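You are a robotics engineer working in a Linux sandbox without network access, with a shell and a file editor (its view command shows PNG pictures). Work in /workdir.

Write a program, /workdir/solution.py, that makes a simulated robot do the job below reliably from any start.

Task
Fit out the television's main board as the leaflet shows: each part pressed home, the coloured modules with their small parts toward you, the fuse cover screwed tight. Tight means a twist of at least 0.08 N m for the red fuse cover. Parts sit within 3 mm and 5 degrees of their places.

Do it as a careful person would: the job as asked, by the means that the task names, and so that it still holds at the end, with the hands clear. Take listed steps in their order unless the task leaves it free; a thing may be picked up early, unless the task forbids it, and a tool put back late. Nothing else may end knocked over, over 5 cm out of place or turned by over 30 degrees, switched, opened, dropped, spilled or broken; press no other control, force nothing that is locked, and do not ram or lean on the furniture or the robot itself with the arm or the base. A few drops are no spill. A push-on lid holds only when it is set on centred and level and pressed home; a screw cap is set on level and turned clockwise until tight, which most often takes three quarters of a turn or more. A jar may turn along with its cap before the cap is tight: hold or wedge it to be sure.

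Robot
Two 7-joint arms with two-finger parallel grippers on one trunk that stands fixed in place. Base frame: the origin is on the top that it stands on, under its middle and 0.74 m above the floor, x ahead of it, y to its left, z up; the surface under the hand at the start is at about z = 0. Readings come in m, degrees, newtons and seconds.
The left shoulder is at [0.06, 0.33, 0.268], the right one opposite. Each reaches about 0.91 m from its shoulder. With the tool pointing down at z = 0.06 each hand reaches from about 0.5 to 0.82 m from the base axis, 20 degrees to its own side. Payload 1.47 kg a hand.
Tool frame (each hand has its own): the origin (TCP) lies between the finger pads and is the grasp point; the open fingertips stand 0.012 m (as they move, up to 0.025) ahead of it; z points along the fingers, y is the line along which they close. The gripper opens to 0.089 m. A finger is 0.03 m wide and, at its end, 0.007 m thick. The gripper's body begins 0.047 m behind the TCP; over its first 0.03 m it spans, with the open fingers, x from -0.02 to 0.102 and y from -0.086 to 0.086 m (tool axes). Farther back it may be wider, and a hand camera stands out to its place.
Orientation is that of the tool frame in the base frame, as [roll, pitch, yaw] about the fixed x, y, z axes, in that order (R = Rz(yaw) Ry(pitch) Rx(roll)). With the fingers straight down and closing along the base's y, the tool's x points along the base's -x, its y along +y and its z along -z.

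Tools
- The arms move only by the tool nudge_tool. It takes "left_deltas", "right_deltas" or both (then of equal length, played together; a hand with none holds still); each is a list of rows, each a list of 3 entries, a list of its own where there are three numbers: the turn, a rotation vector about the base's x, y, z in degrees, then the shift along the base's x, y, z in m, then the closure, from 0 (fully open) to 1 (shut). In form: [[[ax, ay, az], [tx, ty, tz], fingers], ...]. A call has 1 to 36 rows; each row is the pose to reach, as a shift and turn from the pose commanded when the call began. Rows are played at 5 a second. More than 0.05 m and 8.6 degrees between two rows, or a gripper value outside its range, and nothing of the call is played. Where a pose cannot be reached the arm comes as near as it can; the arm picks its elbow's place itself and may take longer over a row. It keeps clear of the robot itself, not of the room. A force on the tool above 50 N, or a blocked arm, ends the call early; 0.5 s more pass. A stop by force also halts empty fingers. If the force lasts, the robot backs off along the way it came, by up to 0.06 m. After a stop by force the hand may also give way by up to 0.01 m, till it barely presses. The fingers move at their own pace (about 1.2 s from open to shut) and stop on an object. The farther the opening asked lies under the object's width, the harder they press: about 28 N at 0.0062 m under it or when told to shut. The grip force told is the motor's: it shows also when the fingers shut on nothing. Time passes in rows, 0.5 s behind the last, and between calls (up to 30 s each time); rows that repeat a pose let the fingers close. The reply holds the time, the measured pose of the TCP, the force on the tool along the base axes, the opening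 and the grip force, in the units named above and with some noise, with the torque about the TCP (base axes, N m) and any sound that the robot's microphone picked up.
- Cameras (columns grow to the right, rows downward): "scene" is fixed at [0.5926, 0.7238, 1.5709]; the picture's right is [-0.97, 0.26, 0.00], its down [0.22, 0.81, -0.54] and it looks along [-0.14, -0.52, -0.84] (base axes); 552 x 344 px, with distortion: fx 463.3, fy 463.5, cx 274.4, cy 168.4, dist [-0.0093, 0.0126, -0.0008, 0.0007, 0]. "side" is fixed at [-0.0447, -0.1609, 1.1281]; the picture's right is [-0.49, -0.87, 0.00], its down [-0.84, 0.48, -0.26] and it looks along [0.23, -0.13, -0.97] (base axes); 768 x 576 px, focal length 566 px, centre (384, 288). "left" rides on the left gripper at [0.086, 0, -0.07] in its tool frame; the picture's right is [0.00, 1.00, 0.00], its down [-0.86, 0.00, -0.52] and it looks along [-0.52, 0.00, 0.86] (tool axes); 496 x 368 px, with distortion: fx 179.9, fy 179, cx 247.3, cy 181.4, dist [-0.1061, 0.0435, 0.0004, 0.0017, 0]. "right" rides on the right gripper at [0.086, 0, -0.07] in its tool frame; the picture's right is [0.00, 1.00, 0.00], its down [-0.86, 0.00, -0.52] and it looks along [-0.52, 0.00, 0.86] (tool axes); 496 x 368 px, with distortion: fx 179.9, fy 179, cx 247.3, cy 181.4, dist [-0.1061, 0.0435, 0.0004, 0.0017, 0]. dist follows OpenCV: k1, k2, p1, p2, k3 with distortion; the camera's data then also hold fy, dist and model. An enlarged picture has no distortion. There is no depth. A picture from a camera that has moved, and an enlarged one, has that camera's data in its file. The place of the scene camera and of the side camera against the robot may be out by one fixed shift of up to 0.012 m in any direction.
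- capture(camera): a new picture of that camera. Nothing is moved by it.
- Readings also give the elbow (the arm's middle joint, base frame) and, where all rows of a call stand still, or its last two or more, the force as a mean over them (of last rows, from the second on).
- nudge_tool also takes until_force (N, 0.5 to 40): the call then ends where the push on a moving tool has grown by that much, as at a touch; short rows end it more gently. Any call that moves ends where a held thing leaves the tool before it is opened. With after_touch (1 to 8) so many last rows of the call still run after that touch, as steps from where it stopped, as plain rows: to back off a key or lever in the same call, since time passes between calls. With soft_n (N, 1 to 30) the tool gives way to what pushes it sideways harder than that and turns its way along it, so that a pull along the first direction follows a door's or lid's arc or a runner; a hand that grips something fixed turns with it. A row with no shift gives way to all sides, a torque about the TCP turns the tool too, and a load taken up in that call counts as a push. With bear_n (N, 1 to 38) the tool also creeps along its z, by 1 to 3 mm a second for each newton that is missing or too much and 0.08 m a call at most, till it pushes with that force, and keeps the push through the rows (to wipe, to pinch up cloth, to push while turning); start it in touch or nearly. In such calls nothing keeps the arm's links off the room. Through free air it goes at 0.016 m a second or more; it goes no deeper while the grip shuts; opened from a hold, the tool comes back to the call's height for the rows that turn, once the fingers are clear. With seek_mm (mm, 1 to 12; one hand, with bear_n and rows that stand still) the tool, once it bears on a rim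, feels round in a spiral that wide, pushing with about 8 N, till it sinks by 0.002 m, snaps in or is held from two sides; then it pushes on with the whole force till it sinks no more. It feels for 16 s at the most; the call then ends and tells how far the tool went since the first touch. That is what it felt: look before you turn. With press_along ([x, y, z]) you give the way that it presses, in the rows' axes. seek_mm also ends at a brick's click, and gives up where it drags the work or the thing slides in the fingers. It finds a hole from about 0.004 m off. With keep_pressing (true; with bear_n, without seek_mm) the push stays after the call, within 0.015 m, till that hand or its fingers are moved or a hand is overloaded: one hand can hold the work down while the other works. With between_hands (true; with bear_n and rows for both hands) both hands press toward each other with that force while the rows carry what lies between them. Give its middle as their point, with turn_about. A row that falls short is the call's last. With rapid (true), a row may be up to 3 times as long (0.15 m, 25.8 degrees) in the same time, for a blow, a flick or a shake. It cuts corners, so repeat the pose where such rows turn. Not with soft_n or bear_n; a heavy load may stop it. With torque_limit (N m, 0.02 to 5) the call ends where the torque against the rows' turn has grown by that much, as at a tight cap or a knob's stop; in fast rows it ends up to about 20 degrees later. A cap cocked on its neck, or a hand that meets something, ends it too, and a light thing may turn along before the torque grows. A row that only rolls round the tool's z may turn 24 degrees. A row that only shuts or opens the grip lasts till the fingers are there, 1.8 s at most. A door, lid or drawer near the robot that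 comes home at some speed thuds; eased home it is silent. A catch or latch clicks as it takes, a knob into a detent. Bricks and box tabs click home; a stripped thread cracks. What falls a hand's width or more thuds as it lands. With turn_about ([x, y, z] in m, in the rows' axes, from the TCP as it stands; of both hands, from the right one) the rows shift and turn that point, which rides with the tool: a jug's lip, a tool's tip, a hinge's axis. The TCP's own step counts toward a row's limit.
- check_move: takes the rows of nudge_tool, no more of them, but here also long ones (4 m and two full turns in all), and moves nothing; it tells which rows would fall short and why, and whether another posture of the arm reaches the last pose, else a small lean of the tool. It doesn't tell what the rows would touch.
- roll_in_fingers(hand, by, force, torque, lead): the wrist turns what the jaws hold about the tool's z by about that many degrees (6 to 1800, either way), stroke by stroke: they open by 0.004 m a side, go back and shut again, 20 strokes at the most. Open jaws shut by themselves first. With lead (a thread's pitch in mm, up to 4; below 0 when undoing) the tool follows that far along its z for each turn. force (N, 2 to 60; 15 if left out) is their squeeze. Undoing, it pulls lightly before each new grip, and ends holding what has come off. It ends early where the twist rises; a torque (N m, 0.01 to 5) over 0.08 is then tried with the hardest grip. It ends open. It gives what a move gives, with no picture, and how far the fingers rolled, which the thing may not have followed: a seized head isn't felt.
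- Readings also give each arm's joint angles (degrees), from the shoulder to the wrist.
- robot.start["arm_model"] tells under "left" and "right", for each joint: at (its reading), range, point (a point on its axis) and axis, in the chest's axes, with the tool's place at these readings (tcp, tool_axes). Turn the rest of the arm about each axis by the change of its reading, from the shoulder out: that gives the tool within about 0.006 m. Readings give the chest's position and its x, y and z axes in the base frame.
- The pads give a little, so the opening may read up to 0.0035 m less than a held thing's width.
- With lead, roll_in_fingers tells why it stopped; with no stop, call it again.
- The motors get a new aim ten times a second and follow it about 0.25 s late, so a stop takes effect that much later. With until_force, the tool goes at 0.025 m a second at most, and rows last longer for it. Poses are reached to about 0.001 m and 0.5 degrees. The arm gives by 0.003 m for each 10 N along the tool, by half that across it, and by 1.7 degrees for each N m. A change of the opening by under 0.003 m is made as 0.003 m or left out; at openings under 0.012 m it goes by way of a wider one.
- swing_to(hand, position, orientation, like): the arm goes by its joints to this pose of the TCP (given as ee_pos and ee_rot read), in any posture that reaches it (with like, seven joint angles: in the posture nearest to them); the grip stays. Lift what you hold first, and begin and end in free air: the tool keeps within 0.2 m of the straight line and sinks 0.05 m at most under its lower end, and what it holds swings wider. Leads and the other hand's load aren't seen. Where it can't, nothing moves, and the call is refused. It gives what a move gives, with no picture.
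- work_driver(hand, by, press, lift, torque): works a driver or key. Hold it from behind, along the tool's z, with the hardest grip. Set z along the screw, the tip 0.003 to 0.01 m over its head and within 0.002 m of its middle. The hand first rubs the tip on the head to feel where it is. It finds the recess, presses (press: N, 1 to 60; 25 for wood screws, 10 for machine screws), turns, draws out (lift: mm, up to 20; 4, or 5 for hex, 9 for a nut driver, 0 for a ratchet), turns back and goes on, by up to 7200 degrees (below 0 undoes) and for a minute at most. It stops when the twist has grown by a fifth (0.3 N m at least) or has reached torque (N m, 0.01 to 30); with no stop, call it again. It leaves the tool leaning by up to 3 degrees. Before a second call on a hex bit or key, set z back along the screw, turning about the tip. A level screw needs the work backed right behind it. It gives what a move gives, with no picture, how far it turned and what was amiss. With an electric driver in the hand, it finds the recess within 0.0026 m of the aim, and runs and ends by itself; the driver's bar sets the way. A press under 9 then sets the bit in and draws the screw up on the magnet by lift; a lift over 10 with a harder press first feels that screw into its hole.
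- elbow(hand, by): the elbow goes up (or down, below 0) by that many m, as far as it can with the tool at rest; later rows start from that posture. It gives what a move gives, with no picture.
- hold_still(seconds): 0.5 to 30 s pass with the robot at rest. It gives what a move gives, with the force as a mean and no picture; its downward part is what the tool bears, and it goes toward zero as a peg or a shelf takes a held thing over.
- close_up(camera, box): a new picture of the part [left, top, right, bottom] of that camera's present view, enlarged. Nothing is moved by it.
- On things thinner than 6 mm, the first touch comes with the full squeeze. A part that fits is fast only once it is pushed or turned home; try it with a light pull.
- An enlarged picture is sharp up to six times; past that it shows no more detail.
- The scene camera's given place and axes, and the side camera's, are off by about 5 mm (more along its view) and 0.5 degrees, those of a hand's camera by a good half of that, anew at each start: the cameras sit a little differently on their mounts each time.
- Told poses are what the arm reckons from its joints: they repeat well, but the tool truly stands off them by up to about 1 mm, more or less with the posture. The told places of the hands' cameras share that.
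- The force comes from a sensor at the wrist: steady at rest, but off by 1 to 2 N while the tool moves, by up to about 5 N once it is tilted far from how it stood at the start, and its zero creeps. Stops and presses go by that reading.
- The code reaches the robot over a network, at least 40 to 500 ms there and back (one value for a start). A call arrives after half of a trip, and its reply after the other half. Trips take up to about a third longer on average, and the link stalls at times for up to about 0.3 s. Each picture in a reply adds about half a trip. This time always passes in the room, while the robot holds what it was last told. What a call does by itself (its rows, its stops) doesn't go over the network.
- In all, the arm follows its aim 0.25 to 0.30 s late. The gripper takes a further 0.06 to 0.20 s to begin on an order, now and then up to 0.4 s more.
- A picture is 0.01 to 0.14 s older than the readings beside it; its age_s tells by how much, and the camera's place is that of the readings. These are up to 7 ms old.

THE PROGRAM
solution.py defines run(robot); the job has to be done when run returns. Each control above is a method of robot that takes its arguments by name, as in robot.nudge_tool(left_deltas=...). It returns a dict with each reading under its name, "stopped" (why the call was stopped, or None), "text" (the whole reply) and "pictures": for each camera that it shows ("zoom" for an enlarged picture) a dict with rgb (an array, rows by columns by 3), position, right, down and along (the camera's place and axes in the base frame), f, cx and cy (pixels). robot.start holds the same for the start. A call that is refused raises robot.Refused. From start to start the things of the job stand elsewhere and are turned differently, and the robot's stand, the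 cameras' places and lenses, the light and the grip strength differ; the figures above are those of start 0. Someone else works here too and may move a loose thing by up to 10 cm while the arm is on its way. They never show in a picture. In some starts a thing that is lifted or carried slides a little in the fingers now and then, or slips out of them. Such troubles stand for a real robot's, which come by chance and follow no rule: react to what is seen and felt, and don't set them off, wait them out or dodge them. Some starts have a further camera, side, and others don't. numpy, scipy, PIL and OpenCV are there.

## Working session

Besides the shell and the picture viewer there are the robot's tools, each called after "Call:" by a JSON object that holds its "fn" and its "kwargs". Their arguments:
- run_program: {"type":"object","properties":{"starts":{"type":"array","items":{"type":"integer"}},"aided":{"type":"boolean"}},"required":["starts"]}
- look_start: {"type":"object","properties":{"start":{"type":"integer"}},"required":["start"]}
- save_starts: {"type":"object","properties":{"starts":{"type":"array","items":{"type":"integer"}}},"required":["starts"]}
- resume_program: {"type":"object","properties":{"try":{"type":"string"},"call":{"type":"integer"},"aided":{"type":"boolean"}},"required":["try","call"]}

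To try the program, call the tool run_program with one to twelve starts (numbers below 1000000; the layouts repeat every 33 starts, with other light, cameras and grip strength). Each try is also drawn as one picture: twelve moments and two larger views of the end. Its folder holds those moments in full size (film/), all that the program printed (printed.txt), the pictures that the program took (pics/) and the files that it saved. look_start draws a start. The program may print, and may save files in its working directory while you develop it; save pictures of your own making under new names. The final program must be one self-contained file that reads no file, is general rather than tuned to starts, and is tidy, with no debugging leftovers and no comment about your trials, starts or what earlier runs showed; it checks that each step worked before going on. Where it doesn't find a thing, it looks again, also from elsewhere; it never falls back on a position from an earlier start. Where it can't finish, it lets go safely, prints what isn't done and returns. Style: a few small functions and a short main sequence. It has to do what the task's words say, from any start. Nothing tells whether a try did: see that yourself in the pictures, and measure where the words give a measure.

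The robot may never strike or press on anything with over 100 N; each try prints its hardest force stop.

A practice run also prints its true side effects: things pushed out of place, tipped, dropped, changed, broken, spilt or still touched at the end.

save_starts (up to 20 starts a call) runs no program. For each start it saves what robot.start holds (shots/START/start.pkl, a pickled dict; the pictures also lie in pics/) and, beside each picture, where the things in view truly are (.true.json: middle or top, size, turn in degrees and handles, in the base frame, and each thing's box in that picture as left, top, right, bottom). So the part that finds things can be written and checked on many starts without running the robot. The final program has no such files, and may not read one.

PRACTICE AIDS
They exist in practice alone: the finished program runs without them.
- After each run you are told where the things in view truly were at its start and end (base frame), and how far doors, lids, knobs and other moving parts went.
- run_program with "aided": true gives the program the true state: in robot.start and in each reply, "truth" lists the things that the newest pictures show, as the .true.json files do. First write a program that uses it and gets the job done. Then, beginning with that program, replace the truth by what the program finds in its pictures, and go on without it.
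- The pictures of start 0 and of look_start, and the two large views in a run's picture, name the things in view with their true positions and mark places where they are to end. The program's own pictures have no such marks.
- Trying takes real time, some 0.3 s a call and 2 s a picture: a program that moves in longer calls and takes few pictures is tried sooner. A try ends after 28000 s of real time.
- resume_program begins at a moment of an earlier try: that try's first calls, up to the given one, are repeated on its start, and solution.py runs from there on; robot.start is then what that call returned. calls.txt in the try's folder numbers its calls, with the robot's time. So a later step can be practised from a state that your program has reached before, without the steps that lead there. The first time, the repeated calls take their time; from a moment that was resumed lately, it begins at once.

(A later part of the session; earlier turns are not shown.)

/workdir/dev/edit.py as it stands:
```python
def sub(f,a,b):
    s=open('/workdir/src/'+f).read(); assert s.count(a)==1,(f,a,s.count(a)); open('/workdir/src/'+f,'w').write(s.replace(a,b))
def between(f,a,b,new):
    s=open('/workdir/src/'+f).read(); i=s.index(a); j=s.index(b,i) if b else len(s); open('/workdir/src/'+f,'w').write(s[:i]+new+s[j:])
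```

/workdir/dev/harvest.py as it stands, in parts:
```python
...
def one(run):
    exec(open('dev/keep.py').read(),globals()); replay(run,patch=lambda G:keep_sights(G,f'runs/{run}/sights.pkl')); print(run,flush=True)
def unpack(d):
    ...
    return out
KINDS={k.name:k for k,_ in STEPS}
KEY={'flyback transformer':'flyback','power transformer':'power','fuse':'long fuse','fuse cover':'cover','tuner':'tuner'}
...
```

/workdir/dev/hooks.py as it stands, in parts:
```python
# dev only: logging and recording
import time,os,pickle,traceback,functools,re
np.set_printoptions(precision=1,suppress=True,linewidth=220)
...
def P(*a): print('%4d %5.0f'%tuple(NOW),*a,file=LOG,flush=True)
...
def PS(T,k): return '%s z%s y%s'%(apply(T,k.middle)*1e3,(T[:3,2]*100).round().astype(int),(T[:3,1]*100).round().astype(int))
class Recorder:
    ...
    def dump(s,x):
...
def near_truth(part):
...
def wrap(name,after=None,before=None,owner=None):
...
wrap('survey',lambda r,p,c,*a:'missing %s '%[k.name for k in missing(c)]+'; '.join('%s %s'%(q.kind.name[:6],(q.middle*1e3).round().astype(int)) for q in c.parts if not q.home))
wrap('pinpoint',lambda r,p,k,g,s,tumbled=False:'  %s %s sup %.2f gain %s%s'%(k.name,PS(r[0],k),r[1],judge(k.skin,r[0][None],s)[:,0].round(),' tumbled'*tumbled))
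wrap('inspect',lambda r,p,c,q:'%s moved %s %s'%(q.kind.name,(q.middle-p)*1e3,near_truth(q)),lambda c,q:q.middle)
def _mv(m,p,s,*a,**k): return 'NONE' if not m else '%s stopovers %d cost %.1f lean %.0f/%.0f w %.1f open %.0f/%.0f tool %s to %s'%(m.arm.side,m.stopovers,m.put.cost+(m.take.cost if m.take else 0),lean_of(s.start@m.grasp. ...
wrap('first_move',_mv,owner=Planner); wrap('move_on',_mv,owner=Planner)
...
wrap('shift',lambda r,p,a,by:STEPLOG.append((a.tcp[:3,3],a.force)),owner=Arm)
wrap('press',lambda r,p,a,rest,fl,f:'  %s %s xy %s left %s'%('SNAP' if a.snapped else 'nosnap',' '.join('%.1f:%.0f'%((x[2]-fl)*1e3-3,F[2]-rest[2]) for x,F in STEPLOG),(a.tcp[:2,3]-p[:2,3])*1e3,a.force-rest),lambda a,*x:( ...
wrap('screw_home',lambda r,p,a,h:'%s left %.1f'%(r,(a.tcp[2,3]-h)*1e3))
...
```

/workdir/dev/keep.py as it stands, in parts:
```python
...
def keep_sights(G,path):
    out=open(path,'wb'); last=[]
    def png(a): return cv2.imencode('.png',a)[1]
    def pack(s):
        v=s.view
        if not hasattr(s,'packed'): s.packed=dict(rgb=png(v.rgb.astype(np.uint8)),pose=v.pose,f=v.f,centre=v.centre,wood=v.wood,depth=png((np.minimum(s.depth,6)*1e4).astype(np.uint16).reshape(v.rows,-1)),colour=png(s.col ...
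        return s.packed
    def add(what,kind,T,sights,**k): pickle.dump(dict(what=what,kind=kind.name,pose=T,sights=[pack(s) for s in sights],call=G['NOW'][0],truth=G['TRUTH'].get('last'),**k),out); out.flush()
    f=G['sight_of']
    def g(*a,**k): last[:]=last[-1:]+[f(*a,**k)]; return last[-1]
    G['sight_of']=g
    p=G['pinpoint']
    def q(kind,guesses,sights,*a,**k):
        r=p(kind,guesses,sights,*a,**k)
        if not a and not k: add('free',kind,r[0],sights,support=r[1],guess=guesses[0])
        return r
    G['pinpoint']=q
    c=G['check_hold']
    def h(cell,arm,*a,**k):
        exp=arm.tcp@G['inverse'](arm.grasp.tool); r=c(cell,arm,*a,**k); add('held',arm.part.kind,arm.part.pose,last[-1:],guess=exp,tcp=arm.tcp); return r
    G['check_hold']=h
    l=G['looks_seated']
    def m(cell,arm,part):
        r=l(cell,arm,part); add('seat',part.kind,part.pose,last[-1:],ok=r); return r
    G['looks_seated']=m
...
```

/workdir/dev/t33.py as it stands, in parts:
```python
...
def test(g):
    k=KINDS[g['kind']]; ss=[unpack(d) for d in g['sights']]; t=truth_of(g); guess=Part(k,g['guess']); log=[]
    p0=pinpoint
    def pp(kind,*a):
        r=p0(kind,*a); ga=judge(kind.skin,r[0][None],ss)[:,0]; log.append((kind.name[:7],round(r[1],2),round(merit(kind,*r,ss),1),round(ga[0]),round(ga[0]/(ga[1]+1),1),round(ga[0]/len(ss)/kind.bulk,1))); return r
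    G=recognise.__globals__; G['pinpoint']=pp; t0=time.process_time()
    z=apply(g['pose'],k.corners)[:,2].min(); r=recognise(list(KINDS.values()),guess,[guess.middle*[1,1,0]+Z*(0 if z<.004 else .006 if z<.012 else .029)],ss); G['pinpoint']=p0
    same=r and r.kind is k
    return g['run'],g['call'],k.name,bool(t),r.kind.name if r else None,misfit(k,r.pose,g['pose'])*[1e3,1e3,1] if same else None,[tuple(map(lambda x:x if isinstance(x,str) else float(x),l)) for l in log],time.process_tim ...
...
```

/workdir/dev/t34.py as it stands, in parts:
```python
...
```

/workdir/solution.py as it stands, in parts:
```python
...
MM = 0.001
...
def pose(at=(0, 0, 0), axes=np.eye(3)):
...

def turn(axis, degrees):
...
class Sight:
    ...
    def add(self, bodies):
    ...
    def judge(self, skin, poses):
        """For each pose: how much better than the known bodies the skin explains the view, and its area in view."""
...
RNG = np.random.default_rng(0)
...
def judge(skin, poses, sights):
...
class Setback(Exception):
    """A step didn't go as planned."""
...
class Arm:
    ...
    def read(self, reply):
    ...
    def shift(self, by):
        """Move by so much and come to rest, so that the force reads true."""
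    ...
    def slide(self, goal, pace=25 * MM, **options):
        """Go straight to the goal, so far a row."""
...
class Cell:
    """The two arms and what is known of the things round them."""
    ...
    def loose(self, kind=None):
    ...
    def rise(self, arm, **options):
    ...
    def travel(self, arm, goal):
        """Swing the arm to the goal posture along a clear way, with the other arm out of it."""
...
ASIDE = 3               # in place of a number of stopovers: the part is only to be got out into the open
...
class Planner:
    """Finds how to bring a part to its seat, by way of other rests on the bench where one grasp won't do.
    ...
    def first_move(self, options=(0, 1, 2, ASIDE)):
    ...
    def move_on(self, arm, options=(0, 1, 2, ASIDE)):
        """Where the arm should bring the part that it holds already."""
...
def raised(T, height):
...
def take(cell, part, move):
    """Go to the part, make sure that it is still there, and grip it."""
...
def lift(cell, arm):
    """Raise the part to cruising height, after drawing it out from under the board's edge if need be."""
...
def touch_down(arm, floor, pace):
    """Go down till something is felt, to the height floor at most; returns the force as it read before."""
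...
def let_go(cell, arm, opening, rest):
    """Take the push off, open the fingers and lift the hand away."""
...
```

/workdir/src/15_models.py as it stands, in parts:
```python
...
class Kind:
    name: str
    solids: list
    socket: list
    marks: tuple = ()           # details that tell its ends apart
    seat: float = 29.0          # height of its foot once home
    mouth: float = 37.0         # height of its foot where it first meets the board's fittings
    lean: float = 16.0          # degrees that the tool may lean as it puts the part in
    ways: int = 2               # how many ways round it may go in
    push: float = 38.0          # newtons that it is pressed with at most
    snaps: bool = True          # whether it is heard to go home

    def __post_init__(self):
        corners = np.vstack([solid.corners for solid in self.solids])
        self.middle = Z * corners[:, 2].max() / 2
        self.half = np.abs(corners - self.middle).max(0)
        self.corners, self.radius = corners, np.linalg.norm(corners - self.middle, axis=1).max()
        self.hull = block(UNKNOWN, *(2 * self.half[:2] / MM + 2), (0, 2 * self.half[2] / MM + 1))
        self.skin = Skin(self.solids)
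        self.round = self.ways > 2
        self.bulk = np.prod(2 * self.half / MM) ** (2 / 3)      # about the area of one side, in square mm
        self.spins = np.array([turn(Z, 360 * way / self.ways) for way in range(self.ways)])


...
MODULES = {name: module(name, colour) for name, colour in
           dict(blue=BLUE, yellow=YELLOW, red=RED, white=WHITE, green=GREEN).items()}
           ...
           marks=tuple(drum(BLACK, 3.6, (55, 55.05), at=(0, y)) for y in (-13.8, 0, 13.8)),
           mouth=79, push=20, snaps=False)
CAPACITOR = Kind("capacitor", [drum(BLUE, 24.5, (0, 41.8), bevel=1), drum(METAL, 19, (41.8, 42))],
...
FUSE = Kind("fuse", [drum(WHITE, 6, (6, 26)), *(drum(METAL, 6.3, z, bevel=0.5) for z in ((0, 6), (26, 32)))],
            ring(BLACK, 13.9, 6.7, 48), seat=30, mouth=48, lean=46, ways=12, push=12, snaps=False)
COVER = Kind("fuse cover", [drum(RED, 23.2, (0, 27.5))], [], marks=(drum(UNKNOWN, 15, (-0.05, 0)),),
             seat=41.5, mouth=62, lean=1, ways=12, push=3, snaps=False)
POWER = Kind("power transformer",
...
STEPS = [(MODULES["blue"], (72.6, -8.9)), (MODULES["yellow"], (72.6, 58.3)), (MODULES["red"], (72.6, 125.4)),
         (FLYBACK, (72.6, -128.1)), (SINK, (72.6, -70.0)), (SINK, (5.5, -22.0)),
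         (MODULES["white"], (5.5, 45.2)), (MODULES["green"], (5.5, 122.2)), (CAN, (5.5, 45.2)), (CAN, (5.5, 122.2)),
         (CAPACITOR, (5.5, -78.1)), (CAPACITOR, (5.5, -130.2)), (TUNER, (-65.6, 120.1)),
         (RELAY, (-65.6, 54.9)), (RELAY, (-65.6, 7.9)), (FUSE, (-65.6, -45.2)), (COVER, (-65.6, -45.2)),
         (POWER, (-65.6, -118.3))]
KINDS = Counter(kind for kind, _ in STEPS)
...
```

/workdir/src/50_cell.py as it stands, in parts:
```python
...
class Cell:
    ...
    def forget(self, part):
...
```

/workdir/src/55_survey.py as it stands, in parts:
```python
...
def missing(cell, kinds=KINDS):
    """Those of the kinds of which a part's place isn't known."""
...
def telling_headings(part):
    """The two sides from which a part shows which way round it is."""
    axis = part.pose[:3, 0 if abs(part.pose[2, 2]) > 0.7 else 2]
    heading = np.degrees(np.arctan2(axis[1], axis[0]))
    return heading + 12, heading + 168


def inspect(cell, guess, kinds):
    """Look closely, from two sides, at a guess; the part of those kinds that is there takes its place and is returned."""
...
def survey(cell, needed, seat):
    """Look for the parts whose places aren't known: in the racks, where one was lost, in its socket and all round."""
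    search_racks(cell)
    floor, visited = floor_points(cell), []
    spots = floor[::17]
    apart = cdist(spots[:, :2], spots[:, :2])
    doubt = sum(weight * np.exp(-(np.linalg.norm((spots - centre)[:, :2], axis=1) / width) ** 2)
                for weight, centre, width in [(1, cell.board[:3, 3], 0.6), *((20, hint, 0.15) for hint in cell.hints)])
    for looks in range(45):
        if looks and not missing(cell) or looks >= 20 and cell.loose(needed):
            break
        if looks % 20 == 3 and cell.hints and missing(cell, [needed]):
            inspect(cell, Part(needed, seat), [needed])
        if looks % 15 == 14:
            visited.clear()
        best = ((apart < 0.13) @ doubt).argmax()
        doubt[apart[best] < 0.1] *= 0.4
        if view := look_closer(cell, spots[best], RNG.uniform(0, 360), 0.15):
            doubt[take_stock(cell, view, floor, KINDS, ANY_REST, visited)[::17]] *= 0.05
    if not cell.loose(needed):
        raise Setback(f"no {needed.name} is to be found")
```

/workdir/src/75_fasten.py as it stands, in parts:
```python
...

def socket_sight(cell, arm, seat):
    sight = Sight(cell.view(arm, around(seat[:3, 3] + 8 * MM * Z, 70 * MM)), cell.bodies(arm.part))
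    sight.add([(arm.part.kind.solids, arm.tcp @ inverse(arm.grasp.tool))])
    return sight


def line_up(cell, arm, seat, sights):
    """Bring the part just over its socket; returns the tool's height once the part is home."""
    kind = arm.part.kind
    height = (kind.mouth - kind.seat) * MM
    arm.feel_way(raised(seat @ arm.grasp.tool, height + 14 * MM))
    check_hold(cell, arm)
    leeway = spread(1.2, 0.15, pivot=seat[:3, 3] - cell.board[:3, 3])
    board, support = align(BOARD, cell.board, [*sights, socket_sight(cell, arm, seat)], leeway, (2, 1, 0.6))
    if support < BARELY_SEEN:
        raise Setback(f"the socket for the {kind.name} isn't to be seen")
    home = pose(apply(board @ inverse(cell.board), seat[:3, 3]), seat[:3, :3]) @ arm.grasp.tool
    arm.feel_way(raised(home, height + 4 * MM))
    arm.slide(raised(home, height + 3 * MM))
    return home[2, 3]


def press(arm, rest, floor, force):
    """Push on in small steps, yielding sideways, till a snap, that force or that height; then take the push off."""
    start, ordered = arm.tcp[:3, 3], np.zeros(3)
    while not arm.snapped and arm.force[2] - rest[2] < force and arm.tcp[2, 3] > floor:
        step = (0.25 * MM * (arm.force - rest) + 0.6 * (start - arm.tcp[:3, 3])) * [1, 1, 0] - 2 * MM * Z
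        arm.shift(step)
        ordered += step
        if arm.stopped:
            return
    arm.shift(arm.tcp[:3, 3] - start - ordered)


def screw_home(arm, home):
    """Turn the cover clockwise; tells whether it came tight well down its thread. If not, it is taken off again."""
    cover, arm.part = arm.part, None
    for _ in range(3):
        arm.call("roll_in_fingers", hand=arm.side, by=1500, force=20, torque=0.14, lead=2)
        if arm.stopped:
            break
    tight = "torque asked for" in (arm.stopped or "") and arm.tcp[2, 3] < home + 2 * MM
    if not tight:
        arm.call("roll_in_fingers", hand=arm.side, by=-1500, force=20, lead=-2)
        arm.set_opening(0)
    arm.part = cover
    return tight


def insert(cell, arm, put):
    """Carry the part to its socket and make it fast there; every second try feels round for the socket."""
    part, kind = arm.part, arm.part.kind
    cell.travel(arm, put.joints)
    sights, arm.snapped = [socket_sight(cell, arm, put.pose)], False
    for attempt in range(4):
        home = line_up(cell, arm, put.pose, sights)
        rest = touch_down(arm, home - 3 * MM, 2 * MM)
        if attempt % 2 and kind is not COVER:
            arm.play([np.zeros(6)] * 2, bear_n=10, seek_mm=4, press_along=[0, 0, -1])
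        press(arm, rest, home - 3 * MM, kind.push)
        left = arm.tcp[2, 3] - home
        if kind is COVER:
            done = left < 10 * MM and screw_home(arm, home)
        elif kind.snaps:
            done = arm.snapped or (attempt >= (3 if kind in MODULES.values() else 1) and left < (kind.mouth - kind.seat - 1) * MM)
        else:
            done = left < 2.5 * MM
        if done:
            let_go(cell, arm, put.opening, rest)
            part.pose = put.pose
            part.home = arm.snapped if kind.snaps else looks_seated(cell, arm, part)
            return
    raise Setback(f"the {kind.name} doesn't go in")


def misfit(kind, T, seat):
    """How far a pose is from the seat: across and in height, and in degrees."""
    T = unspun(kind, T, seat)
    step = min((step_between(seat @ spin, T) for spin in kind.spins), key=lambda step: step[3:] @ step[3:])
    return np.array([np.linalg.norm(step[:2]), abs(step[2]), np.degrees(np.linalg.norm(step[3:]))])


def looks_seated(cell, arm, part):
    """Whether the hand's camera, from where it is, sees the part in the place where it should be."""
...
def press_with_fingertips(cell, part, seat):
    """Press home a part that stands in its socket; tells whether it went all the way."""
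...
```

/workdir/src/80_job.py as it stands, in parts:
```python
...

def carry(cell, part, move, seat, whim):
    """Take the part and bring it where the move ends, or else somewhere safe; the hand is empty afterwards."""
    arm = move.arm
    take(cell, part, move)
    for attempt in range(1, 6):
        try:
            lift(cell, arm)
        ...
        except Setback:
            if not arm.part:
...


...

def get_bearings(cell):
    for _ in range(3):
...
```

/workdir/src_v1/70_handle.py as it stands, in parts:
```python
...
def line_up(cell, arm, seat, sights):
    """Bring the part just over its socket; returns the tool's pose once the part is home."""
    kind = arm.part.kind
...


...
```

```bash
cd /workdir/dev; cat > /tmp/e.py <<'E'
from edit import *
sub('55_survey.py','''    axis = part.pose[:3, 0 if abs(part.pose[2, 2]) > 0.7 else 2]
''','''    axis = part.pose[:3, 2] if abs(part.pose[2, 2]) < 0.7 else Y if part.kind.round else part.pose[:3, 0]
''')
sub('55_survey.py','''    if not cell.loose(needed):
        raise Setback(f"no {needed.name} is to be found")
''','''    if not cell.loose(needed):
        cell.parts = [part for part in cell.parts if part.home]
        raise Setback(f"no {needed.name} is to be found")


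def confirm(cell, part):
    """The part as a fresh look shows it."""
    found = inspect(cell, part, KINDS)
    if not found or found.kind is not part.kind:
        raise Setback(f"the {part.kind.name} isn't where it was")
    return found
''')
sub('15_models.py','''    lean: float = 16.0 ''','''    entry: float = 7.0          # how near it is to its seat once it is surely inside its socket
    lean: float = 16.0 ''')
sub('15_models.py','mouth=79, push=20','mouth=79, entry=2.5, push=20')
sub('15_models.py','mouth=48, lean=46','mouth=48, entry=2.5, lean=46')
sub('15_models.py','mouth=62, lean=1','mouth=62, entry=10, lean=1')
sub('75_fasten.py','''

def socket_sight''','''FEELERS = [radius * MM * turn(Z, heading)[:3, 0] for radius, heading in
           [(0, 0), *itertools.product((1.1, 2.2), (0, 180, 90, 270, 45, 225, 135, 315))]]


def socket_sight''')
sub('75_fasten.py',"returns the tool's height once the part is home","returns the tool's pose once the part is home")
sub('75_fasten.py','''    arm.slide(raised(home, height + 3 * MM))
    return home[2, 3]
''','''    return home
''')
between('75_fasten.py','def press(','def screw_home','''def press(arm, rest, floor, force, rim=np.inf):
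    """Push on in small steps, yielding sideways, till a snap, that force or the height floor; then take the push off.

    A part that stands fast above the height rim has missed its socket, and isn't forced.
    """
    start, ordered, touch = arm.tcp[:3, 3], np.zeros(3), arm.tcp[2, 3]
    while not arm.snapped and (push := arm.force[2] - rest[2]) < force and arm.tcp[2, 3] > floor:
        if push < 4:
            touch = arm.tcp[2, 3]
        if push > 14 and arm.tcp[2, 3] > max(rim, touch - 1 * MM):
            break
        step = (0.25 * MM * (arm.force - rest) + 0.6 * (start - arm.tcp[:3, 3])) * [1, 1, 0] - 2 * MM * Z
        arm.shift(step)
        ordered += step
        if arm.stopped:
            return
    arm.shift(arm.tcp[:3, 3] - start - ordered)


def push_in(arm, home, offsets, gently):
    """Press the part down at each offset in turn till it enters its socket; returns the force as it reads at rest."""
    kind = arm.part.kind
    floor, inside = home[2, 3] - 3 * MM, home[2, 3] + kind.entry * MM
    for offset in offsets:
        arm.slide(pose(offset + (arm.tcp[2, 3] - home[2, 3]) * Z) @ home)
        rest = touch_down(arm, floor, 2 * MM)
        press(arm, rest, floor, kind.push, inside if gently else np.inf)
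        if arm.snapped or arm.tcp[2, 3] < inside:
            break
        arm.shift(4 * MM * Z)
    return rest


''')
between('75_fasten.py','def insert(','def misfit','''def insert(cell, arm, put):
    """Carry the part to its socket and make it fast there, or leave it standing in the socket to be pressed home."""
    part, kind = arm.part, arm.part.kind
    cell.travel(arm, put.joints)
    sights, arm.snapped = [socket_sight(cell, arm, put.pose)], False
    for attempt, feelers in enumerate((9, 1, 17, 5)):
        home = line_up(cell, arm, put.pose, sights)
        rest = push_in(arm, home, FEELERS[:feelers], gently=attempt % 2 == 0)
        done = arm.tcp[2, 3] < home[2, 3] + kind.entry * MM
        if kind is COVER:
            done = done and screw_home(arm, home[2, 3])
        elif kind.snaps:
            done = arm.snapped or done and attempt >= (3 if kind in MODULES.values() else 1)
        if done:
            let_go(cell, arm, put.opening, rest)
            part.pose = put.pose
            part.home = arm.snapped if kind.snaps else looks_seated(cell, arm, part)
            return
        cell.rise(arm, until_force=25)
    raise Setback(f"the {kind.name} doesn't go in")


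''')
between('80_job.py','def carry(','def get_bearings','''def deliver(cell, part, move, seat, whim):
    """Bring the held part where the move ends, or else somewhere safe; the hand is empty afterwards."""
    arm = move.arm
    for attempt in range(1, 6):
        try:
            lift(cell, arm)
            return (set_down if move.stopovers else insert)(cell, arm, move.put)
        except Setback:
            if not arm.part:
                raise
            move = Planner(cell, part, seat, whim + attempt).move_on(arm, (0, 1, 2, ASIDE)[attempt // 2:]) or move
    let_go(cell, arm, arm.opening + 8 * MM, touch_down(arm, 0, 5 * MM))
    raise Setback(f"the {part.kind.name} can't be brought anywhere")


def carry(cell, part, move, seat, whim):
    """Make the move; if it goes wrong, the part's place is no longer known."""
    try:
        take(cell, part, move)
        deliver(cell, part, move, seat, whim)
    except Setback:
        cell.forget(part)
        raise


def make_room(cell, part, seat, whim):
    """Put aside a loose neighbour that hems the part in."""
    for other in sorted(cell.loose(), key=lambda other: np.linalg.norm(other.middle - part.middle))[1:4]:
        if np.linalg.norm(other.middle - part.middle) < 0.13:
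            other = confirm(cell, other)
            if move := Planner(cell, other, seat, whim).first_move([ASIDE]):
                carry(cell, other, move, seat, whim)
                return confirm(cell, other)
    raise Setback(f"the {part.kind.name} can't be got at")


def fetch(cell, kind, seat, whim):
    """Bring a part of that kind home, in as many moves as it takes."""
    part = min(cell.loose(kind), key=lambda part: np.linalg.norm(part.middle - seat[:3, 3]) + 0.3 * whim * RNG.random())
    pressed = kind is COVER
    for _ in range(8):
        part = confirm(cell, part)
        if not pressed and (misfit(kind, part.pose, seat) < [4 * MM, (kind.mouth - kind.seat + 1.5) * MM, 10]).all():
            pressed, part.home = True, press_with_fingertips(cell, part, seat)
        elif move := Planner(cell, part, seat, whim).first_move():
            carry(cell, part, move, seat, whim)
        else:
            make_room(cell, part, seat, whim)
        if part.home:
            part.pose = seat
            return
    raise Setback(f"the {kind.name} won't stay where it is put")


def fit(cell, kind, seat):
    """Do one step of the leaflet; after a setback, look round afresh and try again."""
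    for attempt in range(12):
        if attempt % 4 == 0:
            for arm in cell.arms:
                arm.barred.clear()
        try:
            if attempt or not cell.loose(kind):
                survey(cell, kind, seat)
            return fetch(cell, kind, seat, whim=0.3 * attempt)
        except Setback as setback:
            trouble = setback
    raise trouble


''')
E
PYTHONPATH=. python3 /tmp/e.py; cd ..; python3 - <<'E'
import re
s=open('dev/hooks.py').read()
s=s.replace("""wrap('pinpoint',lambda r,p,k,g,s,tumbled=False:'  %s %s sup %.2f gain %s%s'%(k.name,PS(r[0],k),r[1],judge(k.skin,r[0][None],s)[:,0].round(),' tumbled'*tumbled))
wrap('inspect',lambda r,p,c,q:'%s moved %s %s'%(q.kind.name,(q.middle-p)*1e3,near_truth(q)),lambda c,q:q.middle)
""","""PINS=[]
wrap('pinpoint',lambda r,p,k,g,s,tumbled=False:PINS.append('%s%s:%.2f'%(k.name[:3],'*'*tumbled,r[1])))
wrap('inspect',lambda r,p,c,q,ks:'%s %s -> %s (%s)'%(q.kind.name[:9],(q.middle*1e3).round().astype(int),'NOTHING '+near_truth(q) if not r else '%s %s %s'%('' if r.kind is q.kind else 'IS '+r.kind.name,PS(r.pose,r.kind),near_truth(r)),' '.join(PINS)),lambda *a:PINS.clear())
wrap('forget',None,lambda c,q:q in c.parts and sys._getframe(2).f_code.co_name!='inspect' and P('FORGET',q.kind.name,(q.middle*1e3).round(),sys._getframe(2).f_code.co_name),owner=Cell)
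""")
s=s.replace("import time,os,pickle","import sys,time,os,pickle")
s=s.replace("lambda r,p,a,rest,fl,f:'  %s %s xy","lambda r,p,a,rest,fl,*x:'  %s %s xy")
open('dev/hooks.py','w').write(s)
s=open('dev/harvest.py').read().replace("KINDS={k.name:k for k,_ in STEPS}","NAMED={k.name:k for k,_ in STEPS}").replace("KINDS[","NAMED[")
open('dev/harvest.py','w').write(s)
for f in ('dev/t33.py','dev/t34.py','dev/t27.py'):
    s=open(f).read().replace("KINDS[","NAMED[").replace("KINDS.values()","NAMED.values()"); open(f,'w').write(s)
s=open('dev/keep.py').read()
i=s.index("    p=G['pinpoint']"); j=s.index("    c=G['check_hold']")
s=s[:i]+"""    p=G['recognise']
    def q(kinds,guess,feet,sights):
        r=p(kinds,guess,feet,sights)
        add('free',(r or guess).kind,(r or guess).pose,sights,found=bool(r),guess=guess.pose,guess_kind=guess.kind.name,kinds=[k.name for k in kinds],feet=feet)
        return r
    G['recognise']=q
"""+s[j:]
open('dev/keep.py','w').write(s)
E
cat > dev/s13.py <<'E'
# survey only
def _run(robot):
    cell=Cell(robot); get_bearings(cell); survey(cell,STEPS[0][0],cell.board)
    P('FINAL',[k.name for k in missing(cell)]); pickle.dump([(q.kind.name,q.pose) for q in cell.parts],open('parts.pkl','wb'))
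E
python3 dev/build.py dev/hooks.py dev/keep.py dev/s13.py; python3 -c "
import ast;ast.parse(open('solution.py').read())"; cat dev/rec.py
```

```text
import pickle,cv2,numpy as np,glob
def records(run):
    f=open(glob.glob(f'/workdir/runs/{run}')[0]+'/rec.pkl','rb'); out=[]
    while True:
        try: out.append(pickle.load(f))
        except EOFError: return out
def unslim(r):
    return {**r,'pictures':{k:{**p,'rgb':cv2.imdecode(p['rgb'],1)} for k,p in r['pictures'].items()}}
class Stop(BaseException): pass
class Replay:
    class Refused(Exception): pass
    def __init__(s,run,until=10**9): s.R=records(run); s.start=unslim(s.R[0][2]); s.k=0; s.until=until
    def __getattr__(s,name):
        def f(**kw):
            s.k+=1
            if s.k>=len(s.R) or s.k>s.until or s.R[s.k][0]!=name: raise Stop(s.k)
            r=s.R[s.k][2]
            if isinstance(r,str): raise s.Refused(r)
            return unslim(r)
        return f
def replay(run,until=10**9,patch=None):
    """Runs the try's own program on its replies; returns its globals, with the calls of some functions in CALLS."""
    G={'REPLAY':int(run.split('start')[1])+33*4*1000,'__name__':'sol'}
    import sys,types; m=types.ModuleType('sol'); m.__dict__.update(G); sys.modules['sol']=m; G=m.__dict__
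    exec(compile(open(f'/workdir/runs/{run}/solution.py').read(),'sol','exec'),G)
    if patch: patch(G)
    try: G['run'](Replay(run,until))
    except Stop as e: G['STOPPED']=e
    return G
```

Call:
{"fn": "run_program", "kwargs": {"starts": [0,1,4,12,22,26,30,15], "aided": true}}

```text
start 0: the program ran to its end; ended at 405 s after 259 calls; force stops 0; side effects: none; picture: runs/022_start0/film.png
truly, at the start (base frame, m): long fuse middle [0.237, -0.675, 0.022], turned -90.0 degrees; copper shield can middle [0.037, -0.096, 0.027], turned 6.0 degrees; copper shield can middle [0.466, -0.112, 0.027], turned -21.0 degrees; red plug-in module middle [0.297, -0.008, 0.032], turned -90.0 degrees; yellow plug-in module middle [0.237, 0.078, 0.032], turned -90.0 degrees; blue plug-in module middle [0.357, 0.078, 0.032], turned -90.0 degrees; green plug-in module middle [0.357, -0.008, 0.032], turned -90.0 degrees; white plug-in module middle [0.297, 0.078, 0.032], turned -90.0 degrees; tuner module middle [0.44, 0.119, 0.009], turned 94.0 degrees; orange relay middle [0.094, -0.433, 0.009], turned 73.0 degrees; orange relay middle [0.556, -0.543, 0.009], turned 178.0 degrees; flyback transformer middle [0.528, -0.655, 0.016], turned -70.0 degrees; power transformer middle [0.116, -0.67, 0.018], turned -19.0 degrees; smoothing capacitor middle [0.325, -0.511, 0.012], turned -81.0 degrees; smoothing capacitor middle [0.464, -0.471, 0.012], turned 134.0 degrees; heat sink middle [0.456, -0.244, 0.009], turned 50.0 degrees
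truly, at the end (base frame, m): copper shield can middle [0.037, -0.096, 0.027], turned 6.0 degrees; copper shield can middle [0.466, -0.112, 0.027], turned -21.0 degrees; red plug-in module middle [0.297, -0.008, 0.032], turned -90.0 degrees; yellow plug-in module middle [0.237, 0.078, 0.032], turned -90.0 degrees; blue plug-in module middle [0.357, 0.078, 0.032], turned -90.0 degrees; green plug-in module middle [0.357, -0.008, 0.032], turned -90.0 degrees; white plug-in module middle [0.297, 0.078, 0.032], turned -90.0 degrees; tuner module middle [0.44, 0.119, 0.009], turned 94.0 degrees; orange relay middle [0.094, -0.433, 0.009], turned 73.0 degrees; orange relay middle [0.556, -0.543, 0.009], turned 178.0 degrees; flyback transformer middle [0.528, -0.655, 0.016], turned -70.0 degrees; power transformer middle [0.116, -0.67, 0.018], turned -19.0 degrees; smoothing capacitor middle [0.325, -0.511, 0.012], turned -81.0 degrees; smoothing capacitor middle [0.464, -0.471, 0.012], turned 134.0 degrees; heat sink middle [0.456, -0.244, 0.009], turned 50.0 degrees; heat sink middle [0.455, -0.362, 0.009], turned 158.0 degrees

start 1: the program ran to its end; ended at 362 s after 195 calls; force stops 0; side effects: none; picture: runs/022_start1/film.png
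truly, at the start (base frame, m): long fuse middle [0.287, -0.525, 0.022], turned -90.0 degrees; copper shield can middle [0.508, -0.008, 0.027], turned -175.0 degrees; copper shield can middle [0.422, 0.305, 0.027], turned 103.0 degrees; red plug-in module middle [0.347, 0.142, 0.032], turned -90.0 degrees; yellow plug-in module middle [0.287, 0.228, 0.032], turned -90.0 degrees; blue plug-in module middle [0.407, 0.228, 0.032], turned -90.0 degrees; green plug-in module middle [0.407, 0.142, 0.032], turned -90.0 degrees; white plug-in module middle [0.347, 0.228, 0.032], turned -90.0 degrees; tuner module middle [0.521, 0.165, 0.009], turned 40.0 degrees; orange relay middle [0.229, -0.278, 0.009], turned 101.0 degrees; orange relay middle [0.52, -0.463, 0.009], turned -133.0 degrees; flyback transformer middle [0.525, -0.389, 0.016], turned -82.0 degrees; power transformer middle [0.678, -0.437, 0.018], turned 46.0 degrees; smoothing capacitor middle [0.294, -0.601, 0.012], turned -118.0 degrees; smoothing capacitor middle [0.535, -0.221, 0.012], turned 78.0 degrees; heat sink middle [0.207, -0.333, 0.009], turned 10.0 degrees
truly, at the end (base frame, m): long fuse middle [0.287, -0.525, 0.022], turned -90.0 degrees; copper shield can middle [0.508, -0.008, 0.027], turned -175.0 degrees; copper shield can middle [0.422, 0.305, 0.027], turned 103.0 degrees; red plug-in module middle [0.347, 0.142, 0.032], turned -90.0 degrees; yellow plug-in module middle [0.287, 0.228, 0.032], turned -90.0 degrees; blue plug-in module middle [0.407, 0.228, 0.032], turned -90.0 degrees; green plug-in module middle [0.407, 0.142, 0.032], turned -90.0 degrees; white plug-in module middle [0.347, 0.228, 0.032], turned -90.0 degrees; tuner module middle [0.521, 0.165, 0.009], turned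 40.0 degrees; orange relay middle [0.229, -0.278, 0.009], turned 101.0 degrees; orange relay middle [0.52, -0.463, 0.009], turned -133.0 degrees; flyback transformer middle [0.525, -0.389, 0.016], turned -82.0 degrees; power transformer middle [0.678, -0.437, 0.018], turned 46.0 degrees; smoothing capacitor middle [0.294, -0.601, 0.012], turned -118.0 degrees; smoothing capacitor middle [0.535, -0.221, 0.012], turned 78.0 degrees; heat sink middle [0.207, -0.333, 0.009], turned 10.0 degrees

start 4: the program ran to its end; ended at 758 s after 383 calls; force stops 0; side effects: none; picture: runs/022_start4/film.png
truly, at the start (base frame, m): copper shield can middle [0.231, 0.501, 0.027], turned 5.0 degrees; copper shield can middle [0.505, 0.494, 0.027], turned 64.0 degrees; red plug-in module middle [0.297, 0.342, 0.032], turned -90.0 degrees; yellow plug-in module middle [0.237, 0.428, 0.032], turned -90.0 degrees; blue plug-in module middle [0.357, 0.428, 0.032], turned -90.0 degrees; green plug-in module middle [0.357, 0.342, 0.032], turned -90.0 degrees; white plug-in module middle [0.297, 0.428, 0.032], turned -90.0 degrees; tuner module middle [0.454, 0.175, 0.009], turned 89.0 degrees; orange relay middle [0.073, 0.07, 0.009], turned -74.0 degrees; orange relay middle [0.498, -0.247, 0.009], turned 165.0 degrees; flyback transformer middle [0.427, -0.241, 0.016], turned -27.0 degrees; power transformer middle [0.133, -0.112, 0.018], turned 89.0 degrees; smoothing capacitor middle [0.559, -0.205, 0.012], turned 116.0 degrees; smoothing capacitor middle [0.195, -0.158, 0.012], turned -93.0 degrees; heat sink middle [0.457, -0.027, 0.009], turned 147.0 degrees; heat sink middle [0.453, -0.341, 0.009], turned -21.0 degrees
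truly, at the end (base frame, m): copper shield can middle [0.231, 0.501, 0.027], turned 5.0 degrees; copper shield can middle [0.505, 0.494, 0.027], turned 64.0 degrees; red plug-in module middle [0.297, 0.342, 0.032], turned -90.0 degrees; yellow plug-in module middle [0.237, 0.428, 0.032], turned -90.0 degrees; blue plug-in module middle [0.357, 0.428, 0.032], turned -90.0 degrees; green plug-in module middle [0.357, 0.342, 0.032], turned -90.0 degrees; white plug-in module middle [0.297, 0.428, 0.032], turned -90.0 degrees; tuner module middle [0.454, 0.175, 0.009], turned 89.0 degrees; orange relay middle [0.073, 0.07, 0.009], turned -74.0 degrees; orange relay middle [0.498, -0.247, 0.009], turned 165.0 degrees; flyback transformer middle [0.427, -0.241, 0.016], turned -27.0 degrees; power transformer middle [0.133, -0.112, 0.018], turned 89.0 degrees; smoothing capacitor middle [0.559, -0.205, 0.012], turned 116.0 degrees; smoothing capacitor middle [0.195, -0.158, 0.012], turned -93.0 degrees; heat sink middle [0.457, -0.027, 0.009], turned 147.0 degrees; heat sink middle [0.453, -0.341, 0.009], turned -21.0 degrees

start 12: the program ran to its end; ended at 334 s after 203 calls; force stops 0; side effects: none; picture: runs/022_start12/film.png
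truly, at the start (base frame, m): copper shield can middle [0.444, -0.1, 0.027], turned -49.0 degrees; copper shield can middle [0.439, 0.11, 0.027], turned 140.0 degrees; red plug-in module middle [0.297, 0.092, 0.032], turned -90.0 degrees; yellow plug-in module middle [0.237, 0.178, 0.032], turned -90.0 degrees; blue plug-in module middle [0.357, 0.178, 0.032], turned -90.0 degrees; green plug-in module middle [0.357, 0.092, 0.032], turned -90.0 degrees; white plug-in module middle [0.297, 0.178, 0.032], turned -90.0 degrees; tuner module middle [0.545, 0.16, 0.009], turned 12.0 degrees; orange relay middle [0.394, -0.45, 0.009], turned 132.0 degrees; orange relay middle [0.2, -0.392, 0.009], turned -81.0 degrees; flyback transformer middle [0.454, -0.234, 0.016], turned -59.0 degrees; power transformer middle [0.155, -0.491, 0.018], turned 142.0 degrees; smoothing capacitor middle [0.453, -0.456, 0.012], turned -89.0 degrees; smoothing capacitor middle [0.232, -0.635, 0.013], turned -85.0 degrees; heat sink middle [0.502, -0.615, 0.009], turned -176.0 degrees; heat sink middle [0.051, -0.587, 0.009], turned 146.0 degrees
truly, at the end (base frame, m): copper shield can middle [0.444, -0.1, 0.027], turned -49.0 degrees; copper shield can middle [0.439, 0.11, 0.027], turned 140.0 degrees; red plug-in module middle [0.297, 0.092, 0.032], turned -90.0 degrees; yellow plug-in module middle [0.237, 0.178, 0.032], turned -90.0 degrees; blue plug-in module middle [0.357, 0.178, 0.032], turned -90.0 degrees; green plug-in module middle [0.357, 0.092, 0.032], turned -90.0 degrees; white plug-in module middle [0.297, 0.178, 0.032], turned -90.0 degrees; tuner module middle [0.545, 0.16, 0.009], turned 12.0 degrees; orange relay middle [0.394, -0.45, 0.009], turned 132.0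 degrees; orange relay middle [0.2, -0.392, 0.009], turned -81.0 degrees; flyback transformer middle [0.454, -0.234, 0.016], turned -59.0 degrees; power transformer middle [0.155, -0.491, 0.018], turned 142.0 degrees; smoothing capacitor middle [0.453, -0.456, 0.012], turned -89.0 degrees; smoothing capacitor middle [0.232, -0.635, 0.013], turned -85.0 degrees; heat sink middle [0.502, -0.615, 0.009], turned -176.0 degrees; heat sink middle [0.051, -0.587, 0.009], turned 146.0 degrees

start 22: the program ran to its end; ended at 357 s after 216 calls; force stops 0; side effects: none; picture: runs/022_start22/film.png
truly, at the start (base frame, m): long fuse middle [0.237, -0.475, 0.022], turned -90.0 degrees; copper shield can middle [0.413, 0.305, 0.027], turned 64.0 degrees; copper shield can middle [0.178, 0.193, 0.027], turned -28.0 degrees; red plug-in module middle [0.297, 0.192, 0.032], turned -90.0 degrees; yellow plug-in module middle [0.237, 0.278, 0.032], turned -90.0 degrees; blue plug-in module middle [0.357, 0.278, 0.032], turned -90.0 degrees; green plug-in module middle [0.357, 0.192, 0.032], turned -90.0 degrees; white plug-in module middle [0.297, 0.278, 0.032], turned -90.0 degrees; tuner module middle [0.466, -0.012, 0.009], turned 141.0 degrees; orange relay middle [0.182, 0.009, 0.009], turned -139.0 degrees; orange relay middle [0.131, -0.457, 0.009], turned -71.0 degrees; flyback transformer middle [0.407, -0.43, 0.016], turned -102.0 degrees; power transformer middle [0.553, -0.461, 0.018], turned 91.0 degrees; smoothing capacitor middle [0.246, -0.297, 0.012], turned 77.0 degrees; smoothing capacitor middle [0.447, -0.104, 0.012], turned 22.0 degrees; heat sink middle [0.497, -0.384, 0.009], turned -115.0 degrees
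truly, at the end (base frame, m): copper shield can middle [0.413, 0.305, 0.027], turned 64.0 degrees; copper shield can middle [0.178, 0.193, 0.027], turned -28.0 degrees; red plug-in module middle [0.297, 0.192, 0.032], turned -90.0 degrees; yellow plug-in module middle [0.237, 0.278, 0.032], turned -90.0 degrees; blue plug-in module middle [0.357, 0.278, 0.032], turned -90.0 degrees; green plug-in module middle [0.357, 0.192, 0.032], turned -90.0 degrees; white plug-in module middle [0.297, 0.278, 0.032], turned -90.0 degrees; tuner module middle [0.466, -0.012, 0.009], turned 141.0 degrees; orange relay middle [0.182, 0.009, 0.009], turned -139.0 degrees; orange relay middle [0.131, -0.457, 0.009], turned -71.0 degrees; flyback transformer middle [0.407, -0.43, 0.016], turned -102.0 degrees; power transformer middle [0.553, -0.461, 0.018], turned 91.0 degrees; smoothing capacitor middle [0.246, -0.297, 0.012], turned 77.0 degrees; smoothing capacitor middle [0.447, -0.104, 0.012], turned 22.0 degrees; heat sink middle [0.497, -0.384, 0.009], turned -115.0 degrees; heat sink middle [0.44, -0.201, 0.009], turned 174.0 degrees

start 26: the program ran to its end; ended at 410 s after 254 calls; force stops 0; side effects: none; picture: runs/022_start26/film.png
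truly, at the start (base frame, m): copper shield can middle [0.491, 0.343, 0.027], turned 135.0 degrees; copper shield can middle [0.522, 0.229, 0.027], turned -68.0 degrees; red plug-in module middle [0.347, 0.242, 0.032], turned -90.0 degrees; yellow plug-in module middle [0.287, 0.328, 0.032], turned -90.0 degrees; blue plug-in module middle [0.407, 0.328, 0.032], turned -90.0 degrees; green plug-in module middle [0.407, 0.242, 0.032], turned -90.0 degrees; white plug-in module middle [0.347, 0.328, 0.032], turned -90.0 degrees; tuner module middle [0.234, 0.377, 0.012], turned -153.0 degrees; orange relay middle [0.48, -0.453, 0.009], turned 8.0 degrees; orange relay middle [0.243, -0.113, 0.009], turned -47.0 degrees; flyback transformer middle [0.5, -0.155, 0.016], turned 48.0 degrees; power transformer middle [0.247, -0.354, 0.022], turned -33.0 degrees; smoothing capacitor middle [0.126, -0.172, 0.012], turned 141.0 degrees; smoothing capacitor middle [0.207, -0.496, 0.012], turned 109.0 degrees; heat sink middle [0.529, -0.345, 0.009], turned 64.0 degrees; heat sink middle [0.595, -0.3, 0.009], turned 15.0 degrees
truly, at the end (base frame, m): long fuse middle [0.287, -0.425, 0.022], turned -90.0 degrees; copper shield can middle [0.491, 0.343, 0.027], turned 135.0 degrees; copper shield can middle [0.522, 0.229, 0.027], turned -68.0 degrees; red plug-in module middle [0.347, 0.242, 0.032], turned -90.0 degrees; yellow plug-in module middle [0.287, 0.328, 0.032], turned -90.0 degrees; blue plug-in module middle [0.407, 0.328, 0.032], turned -90.0 degrees; green plug-in module middle [0.407, 0.242, 0.032], turned -90.0 degrees; white plug-in module middle [0.347, 0.328, 0.032], turned -90.0 degrees; tuner module middle [0.234, 0.377, 0.012], turned -153.0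 degrees; orange relay middle [0.48, -0.453, 0.009], turned 8.0 degrees; orange relay middle [0.243, -0.113, 0.009], turned -47.0 degrees; flyback transformer middle [0.5, -0.155, 0.016], turned 48.0 degrees; power transformer middle [0.247, -0.354, 0.022], turned -33.0 degrees; smoothing capacitor middle [0.126, -0.172, 0.012], turned 141.0 degrees; smoothing capacitor middle [0.207, -0.496, 0.012], turned 109.0 degrees; heat sink middle [0.529, -0.345, 0.009], turned 64.0 degrees

start 30: the program ran to its end; ended at 488 s after 278 calls; force stops 0; side effects: none; picture: runs/022_start30/film.png
truly, at the start (base frame, m): long fuse middle [0.287, -0.325, 0.022], turned -90.0 degrees; copper shield can middle [0.649, 0.414, 0.027], turned -48.0 degrees; copper shield can middle [0.511, 0.233, 0.027], turned -116.0 degrees; red plug-in module middle [0.347, 0.342, 0.032], turned -90.0 degrees; yellow plug-in module middle [0.287, 0.428, 0.032], turned -90.0 degrees; blue plug-in module middle [0.407, 0.428, 0.032], turned -90.0 degrees; green plug-in module middle [0.407, 0.342, 0.032], turned -90.0 degrees; white plug-in module middle [0.347, 0.428, 0.032], turned -90.0 degrees; tuner module middle [0.51, 0.086, 0.009], turned -164.0 degrees; orange relay middle [0.52, -0.107, 0.009], turned 108.0 degrees; orange relay middle [0.572, -0.317, 0.009], turned -109.0 degrees; flyback transformer middle [0.164, -0.039, 0.016], turned -44.0 degrees; power transformer middle [0.484, -0.297, 0.018], turned -150.0 degrees; smoothing capacitor middle [0.456, -0.212, 0.012], turned -88.0 degrees; smoothing capacitor middle [0.608, -0.177, 0.012], turned 149.0 degrees; heat sink middle [0.544, -0.366, 0.009], turned -96.0 degrees
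truly, at the end (base frame, m): long fuse middle [0.287, -0.325, 0.022], turned -90.0 degrees; copper shield can middle [0.649, 0.414, 0.027], turned -48.0 degrees; copper shield can middle [0.511, 0.233, 0.027], turned -116.0 degrees; red plug-in module middle [0.347, 0.342, 0.032], turned -90.0 degrees; yellow plug-in module middle [0.287, 0.428, 0.032], turned -90.0 degrees; blue plug-in module middle [0.407, 0.428, 0.032], turned -90.0 degrees; green plug-in module middle [0.407, 0.342, 0.032], turned -90.0 degrees; white plug-in module middle [0.347, 0.428, 0.032], turned -90.0 degrees; tuner module middle [0.51, 0.086, 0.009], turned -164.0 degrees; orange relay middle [0.52, -0.107, 0.009], turned 108.0 degrees; orange relay middle [0.572, -0.317, 0.009], turned -109.0 degrees; flyback transformer middle [0.164, -0.039, 0.016], turned -44.0 degrees; power transformer middle [0.484, -0.297, 0.018], turned -150.0 degrees; smoothing capacitor middle [0.456, -0.212, 0.012], turned -88.0 degrees; smoothing capacitor middle [0.608, -0.177, 0.012], turned 149.0 degrees; heat sink middle [0.544, -0.366, 0.009], turned -96.0 degrees

start 15: the program ran to its end; ended at 382 s after 221 calls; force stops 0; side effects: none; picture: runs/022_start15/film.png
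truly, at the start (base frame, m): long fuse middle [0.287, -0.325, 0.022], turned -90.0 degrees; copper shield can middle [0.637, 0.424, 0.027], turned 64.0 degrees; copper shield can middle [0.529, 0.516, 0.027], turned 144.0 degrees; red plug-in module middle [0.347, 0.342, 0.032], turned -90.0 degrees; yellow plug-in module middle [0.287, 0.428, 0.032], turned -90.0 degrees; blue plug-in module middle [0.407, 0.428, 0.032], turned -90.0 degrees; green plug-in module middle [0.407, 0.342, 0.032], turned -90.0 degrees; white plug-in module middle [0.347, 0.428, 0.032], turned -90.0 degrees; tuner module middle [0.314, 0.333, 0.03], turned -90.0 degrees; orange relay middle [0.135, 0.0, 0.009], turned 26.0 degrees; orange relay middle [0.154, -0.267, 0.009], turned 32.0 degrees; flyback transformer middle [0.527, -0.067, 0.016], turned 135.0 degrees; power transformer middle [0.218, 0.093, 0.018], turned 149.0 degrees; smoothing capacitor middle [0.41, -0.469, 0.012], turned -53.0 degrees; smoothing capacitor middle [0.39, -0.415, 0.012], turned 99.0 degrees; heat sink middle [0.152, -0.11, 0.009], turned 141.0 degrees
truly, at the end (base frame, m): long fuse middle [0.287, -0.325, 0.022], turned -90.0 degrees; copper shield can middle [0.637, 0.424, 0.027], turned 64.0 degrees; copper shield can middle [0.529, 0.516, 0.027], turned 144.0 degrees; red plug-in module middle [0.347, 0.342, 0.032], turned -90.0 degrees; yellow plug-in module middle [0.287, 0.428, 0.032], turned -90.0 degrees; blue plug-in module middle [0.407, 0.428, 0.032], turned -90.0 degrees; green plug-in module middle [0.407, 0.342, 0.032], turned -90.0 degrees; white plug-in module middle [0.347, 0.428, 0.032], turned -90.0 degrees; tuner module middle [0.314, 0.333, 0.03], turned -90.0 degrees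; orange relay middle [0.135, 0.0, 0.009], turned 26.0 degrees; orange relay middle [0.154, -0.267, 0.009], turned 32.0 degrees; flyback transformer middle [0.527, -0.067, 0.016], turned 135.0 degrees; power transformer middle [0.218, 0.093, 0.018], turned 149.0 degrees; smoothing capacitor middle [0.41, -0.469, 0.012], turned -53.0 degrees; smoothing capacitor middle [0.39, -0.415, 0.012], turned 99.0 degrees; heat sink middle [0.152, -0.11, 0.009], turned 141.0 degrees
```

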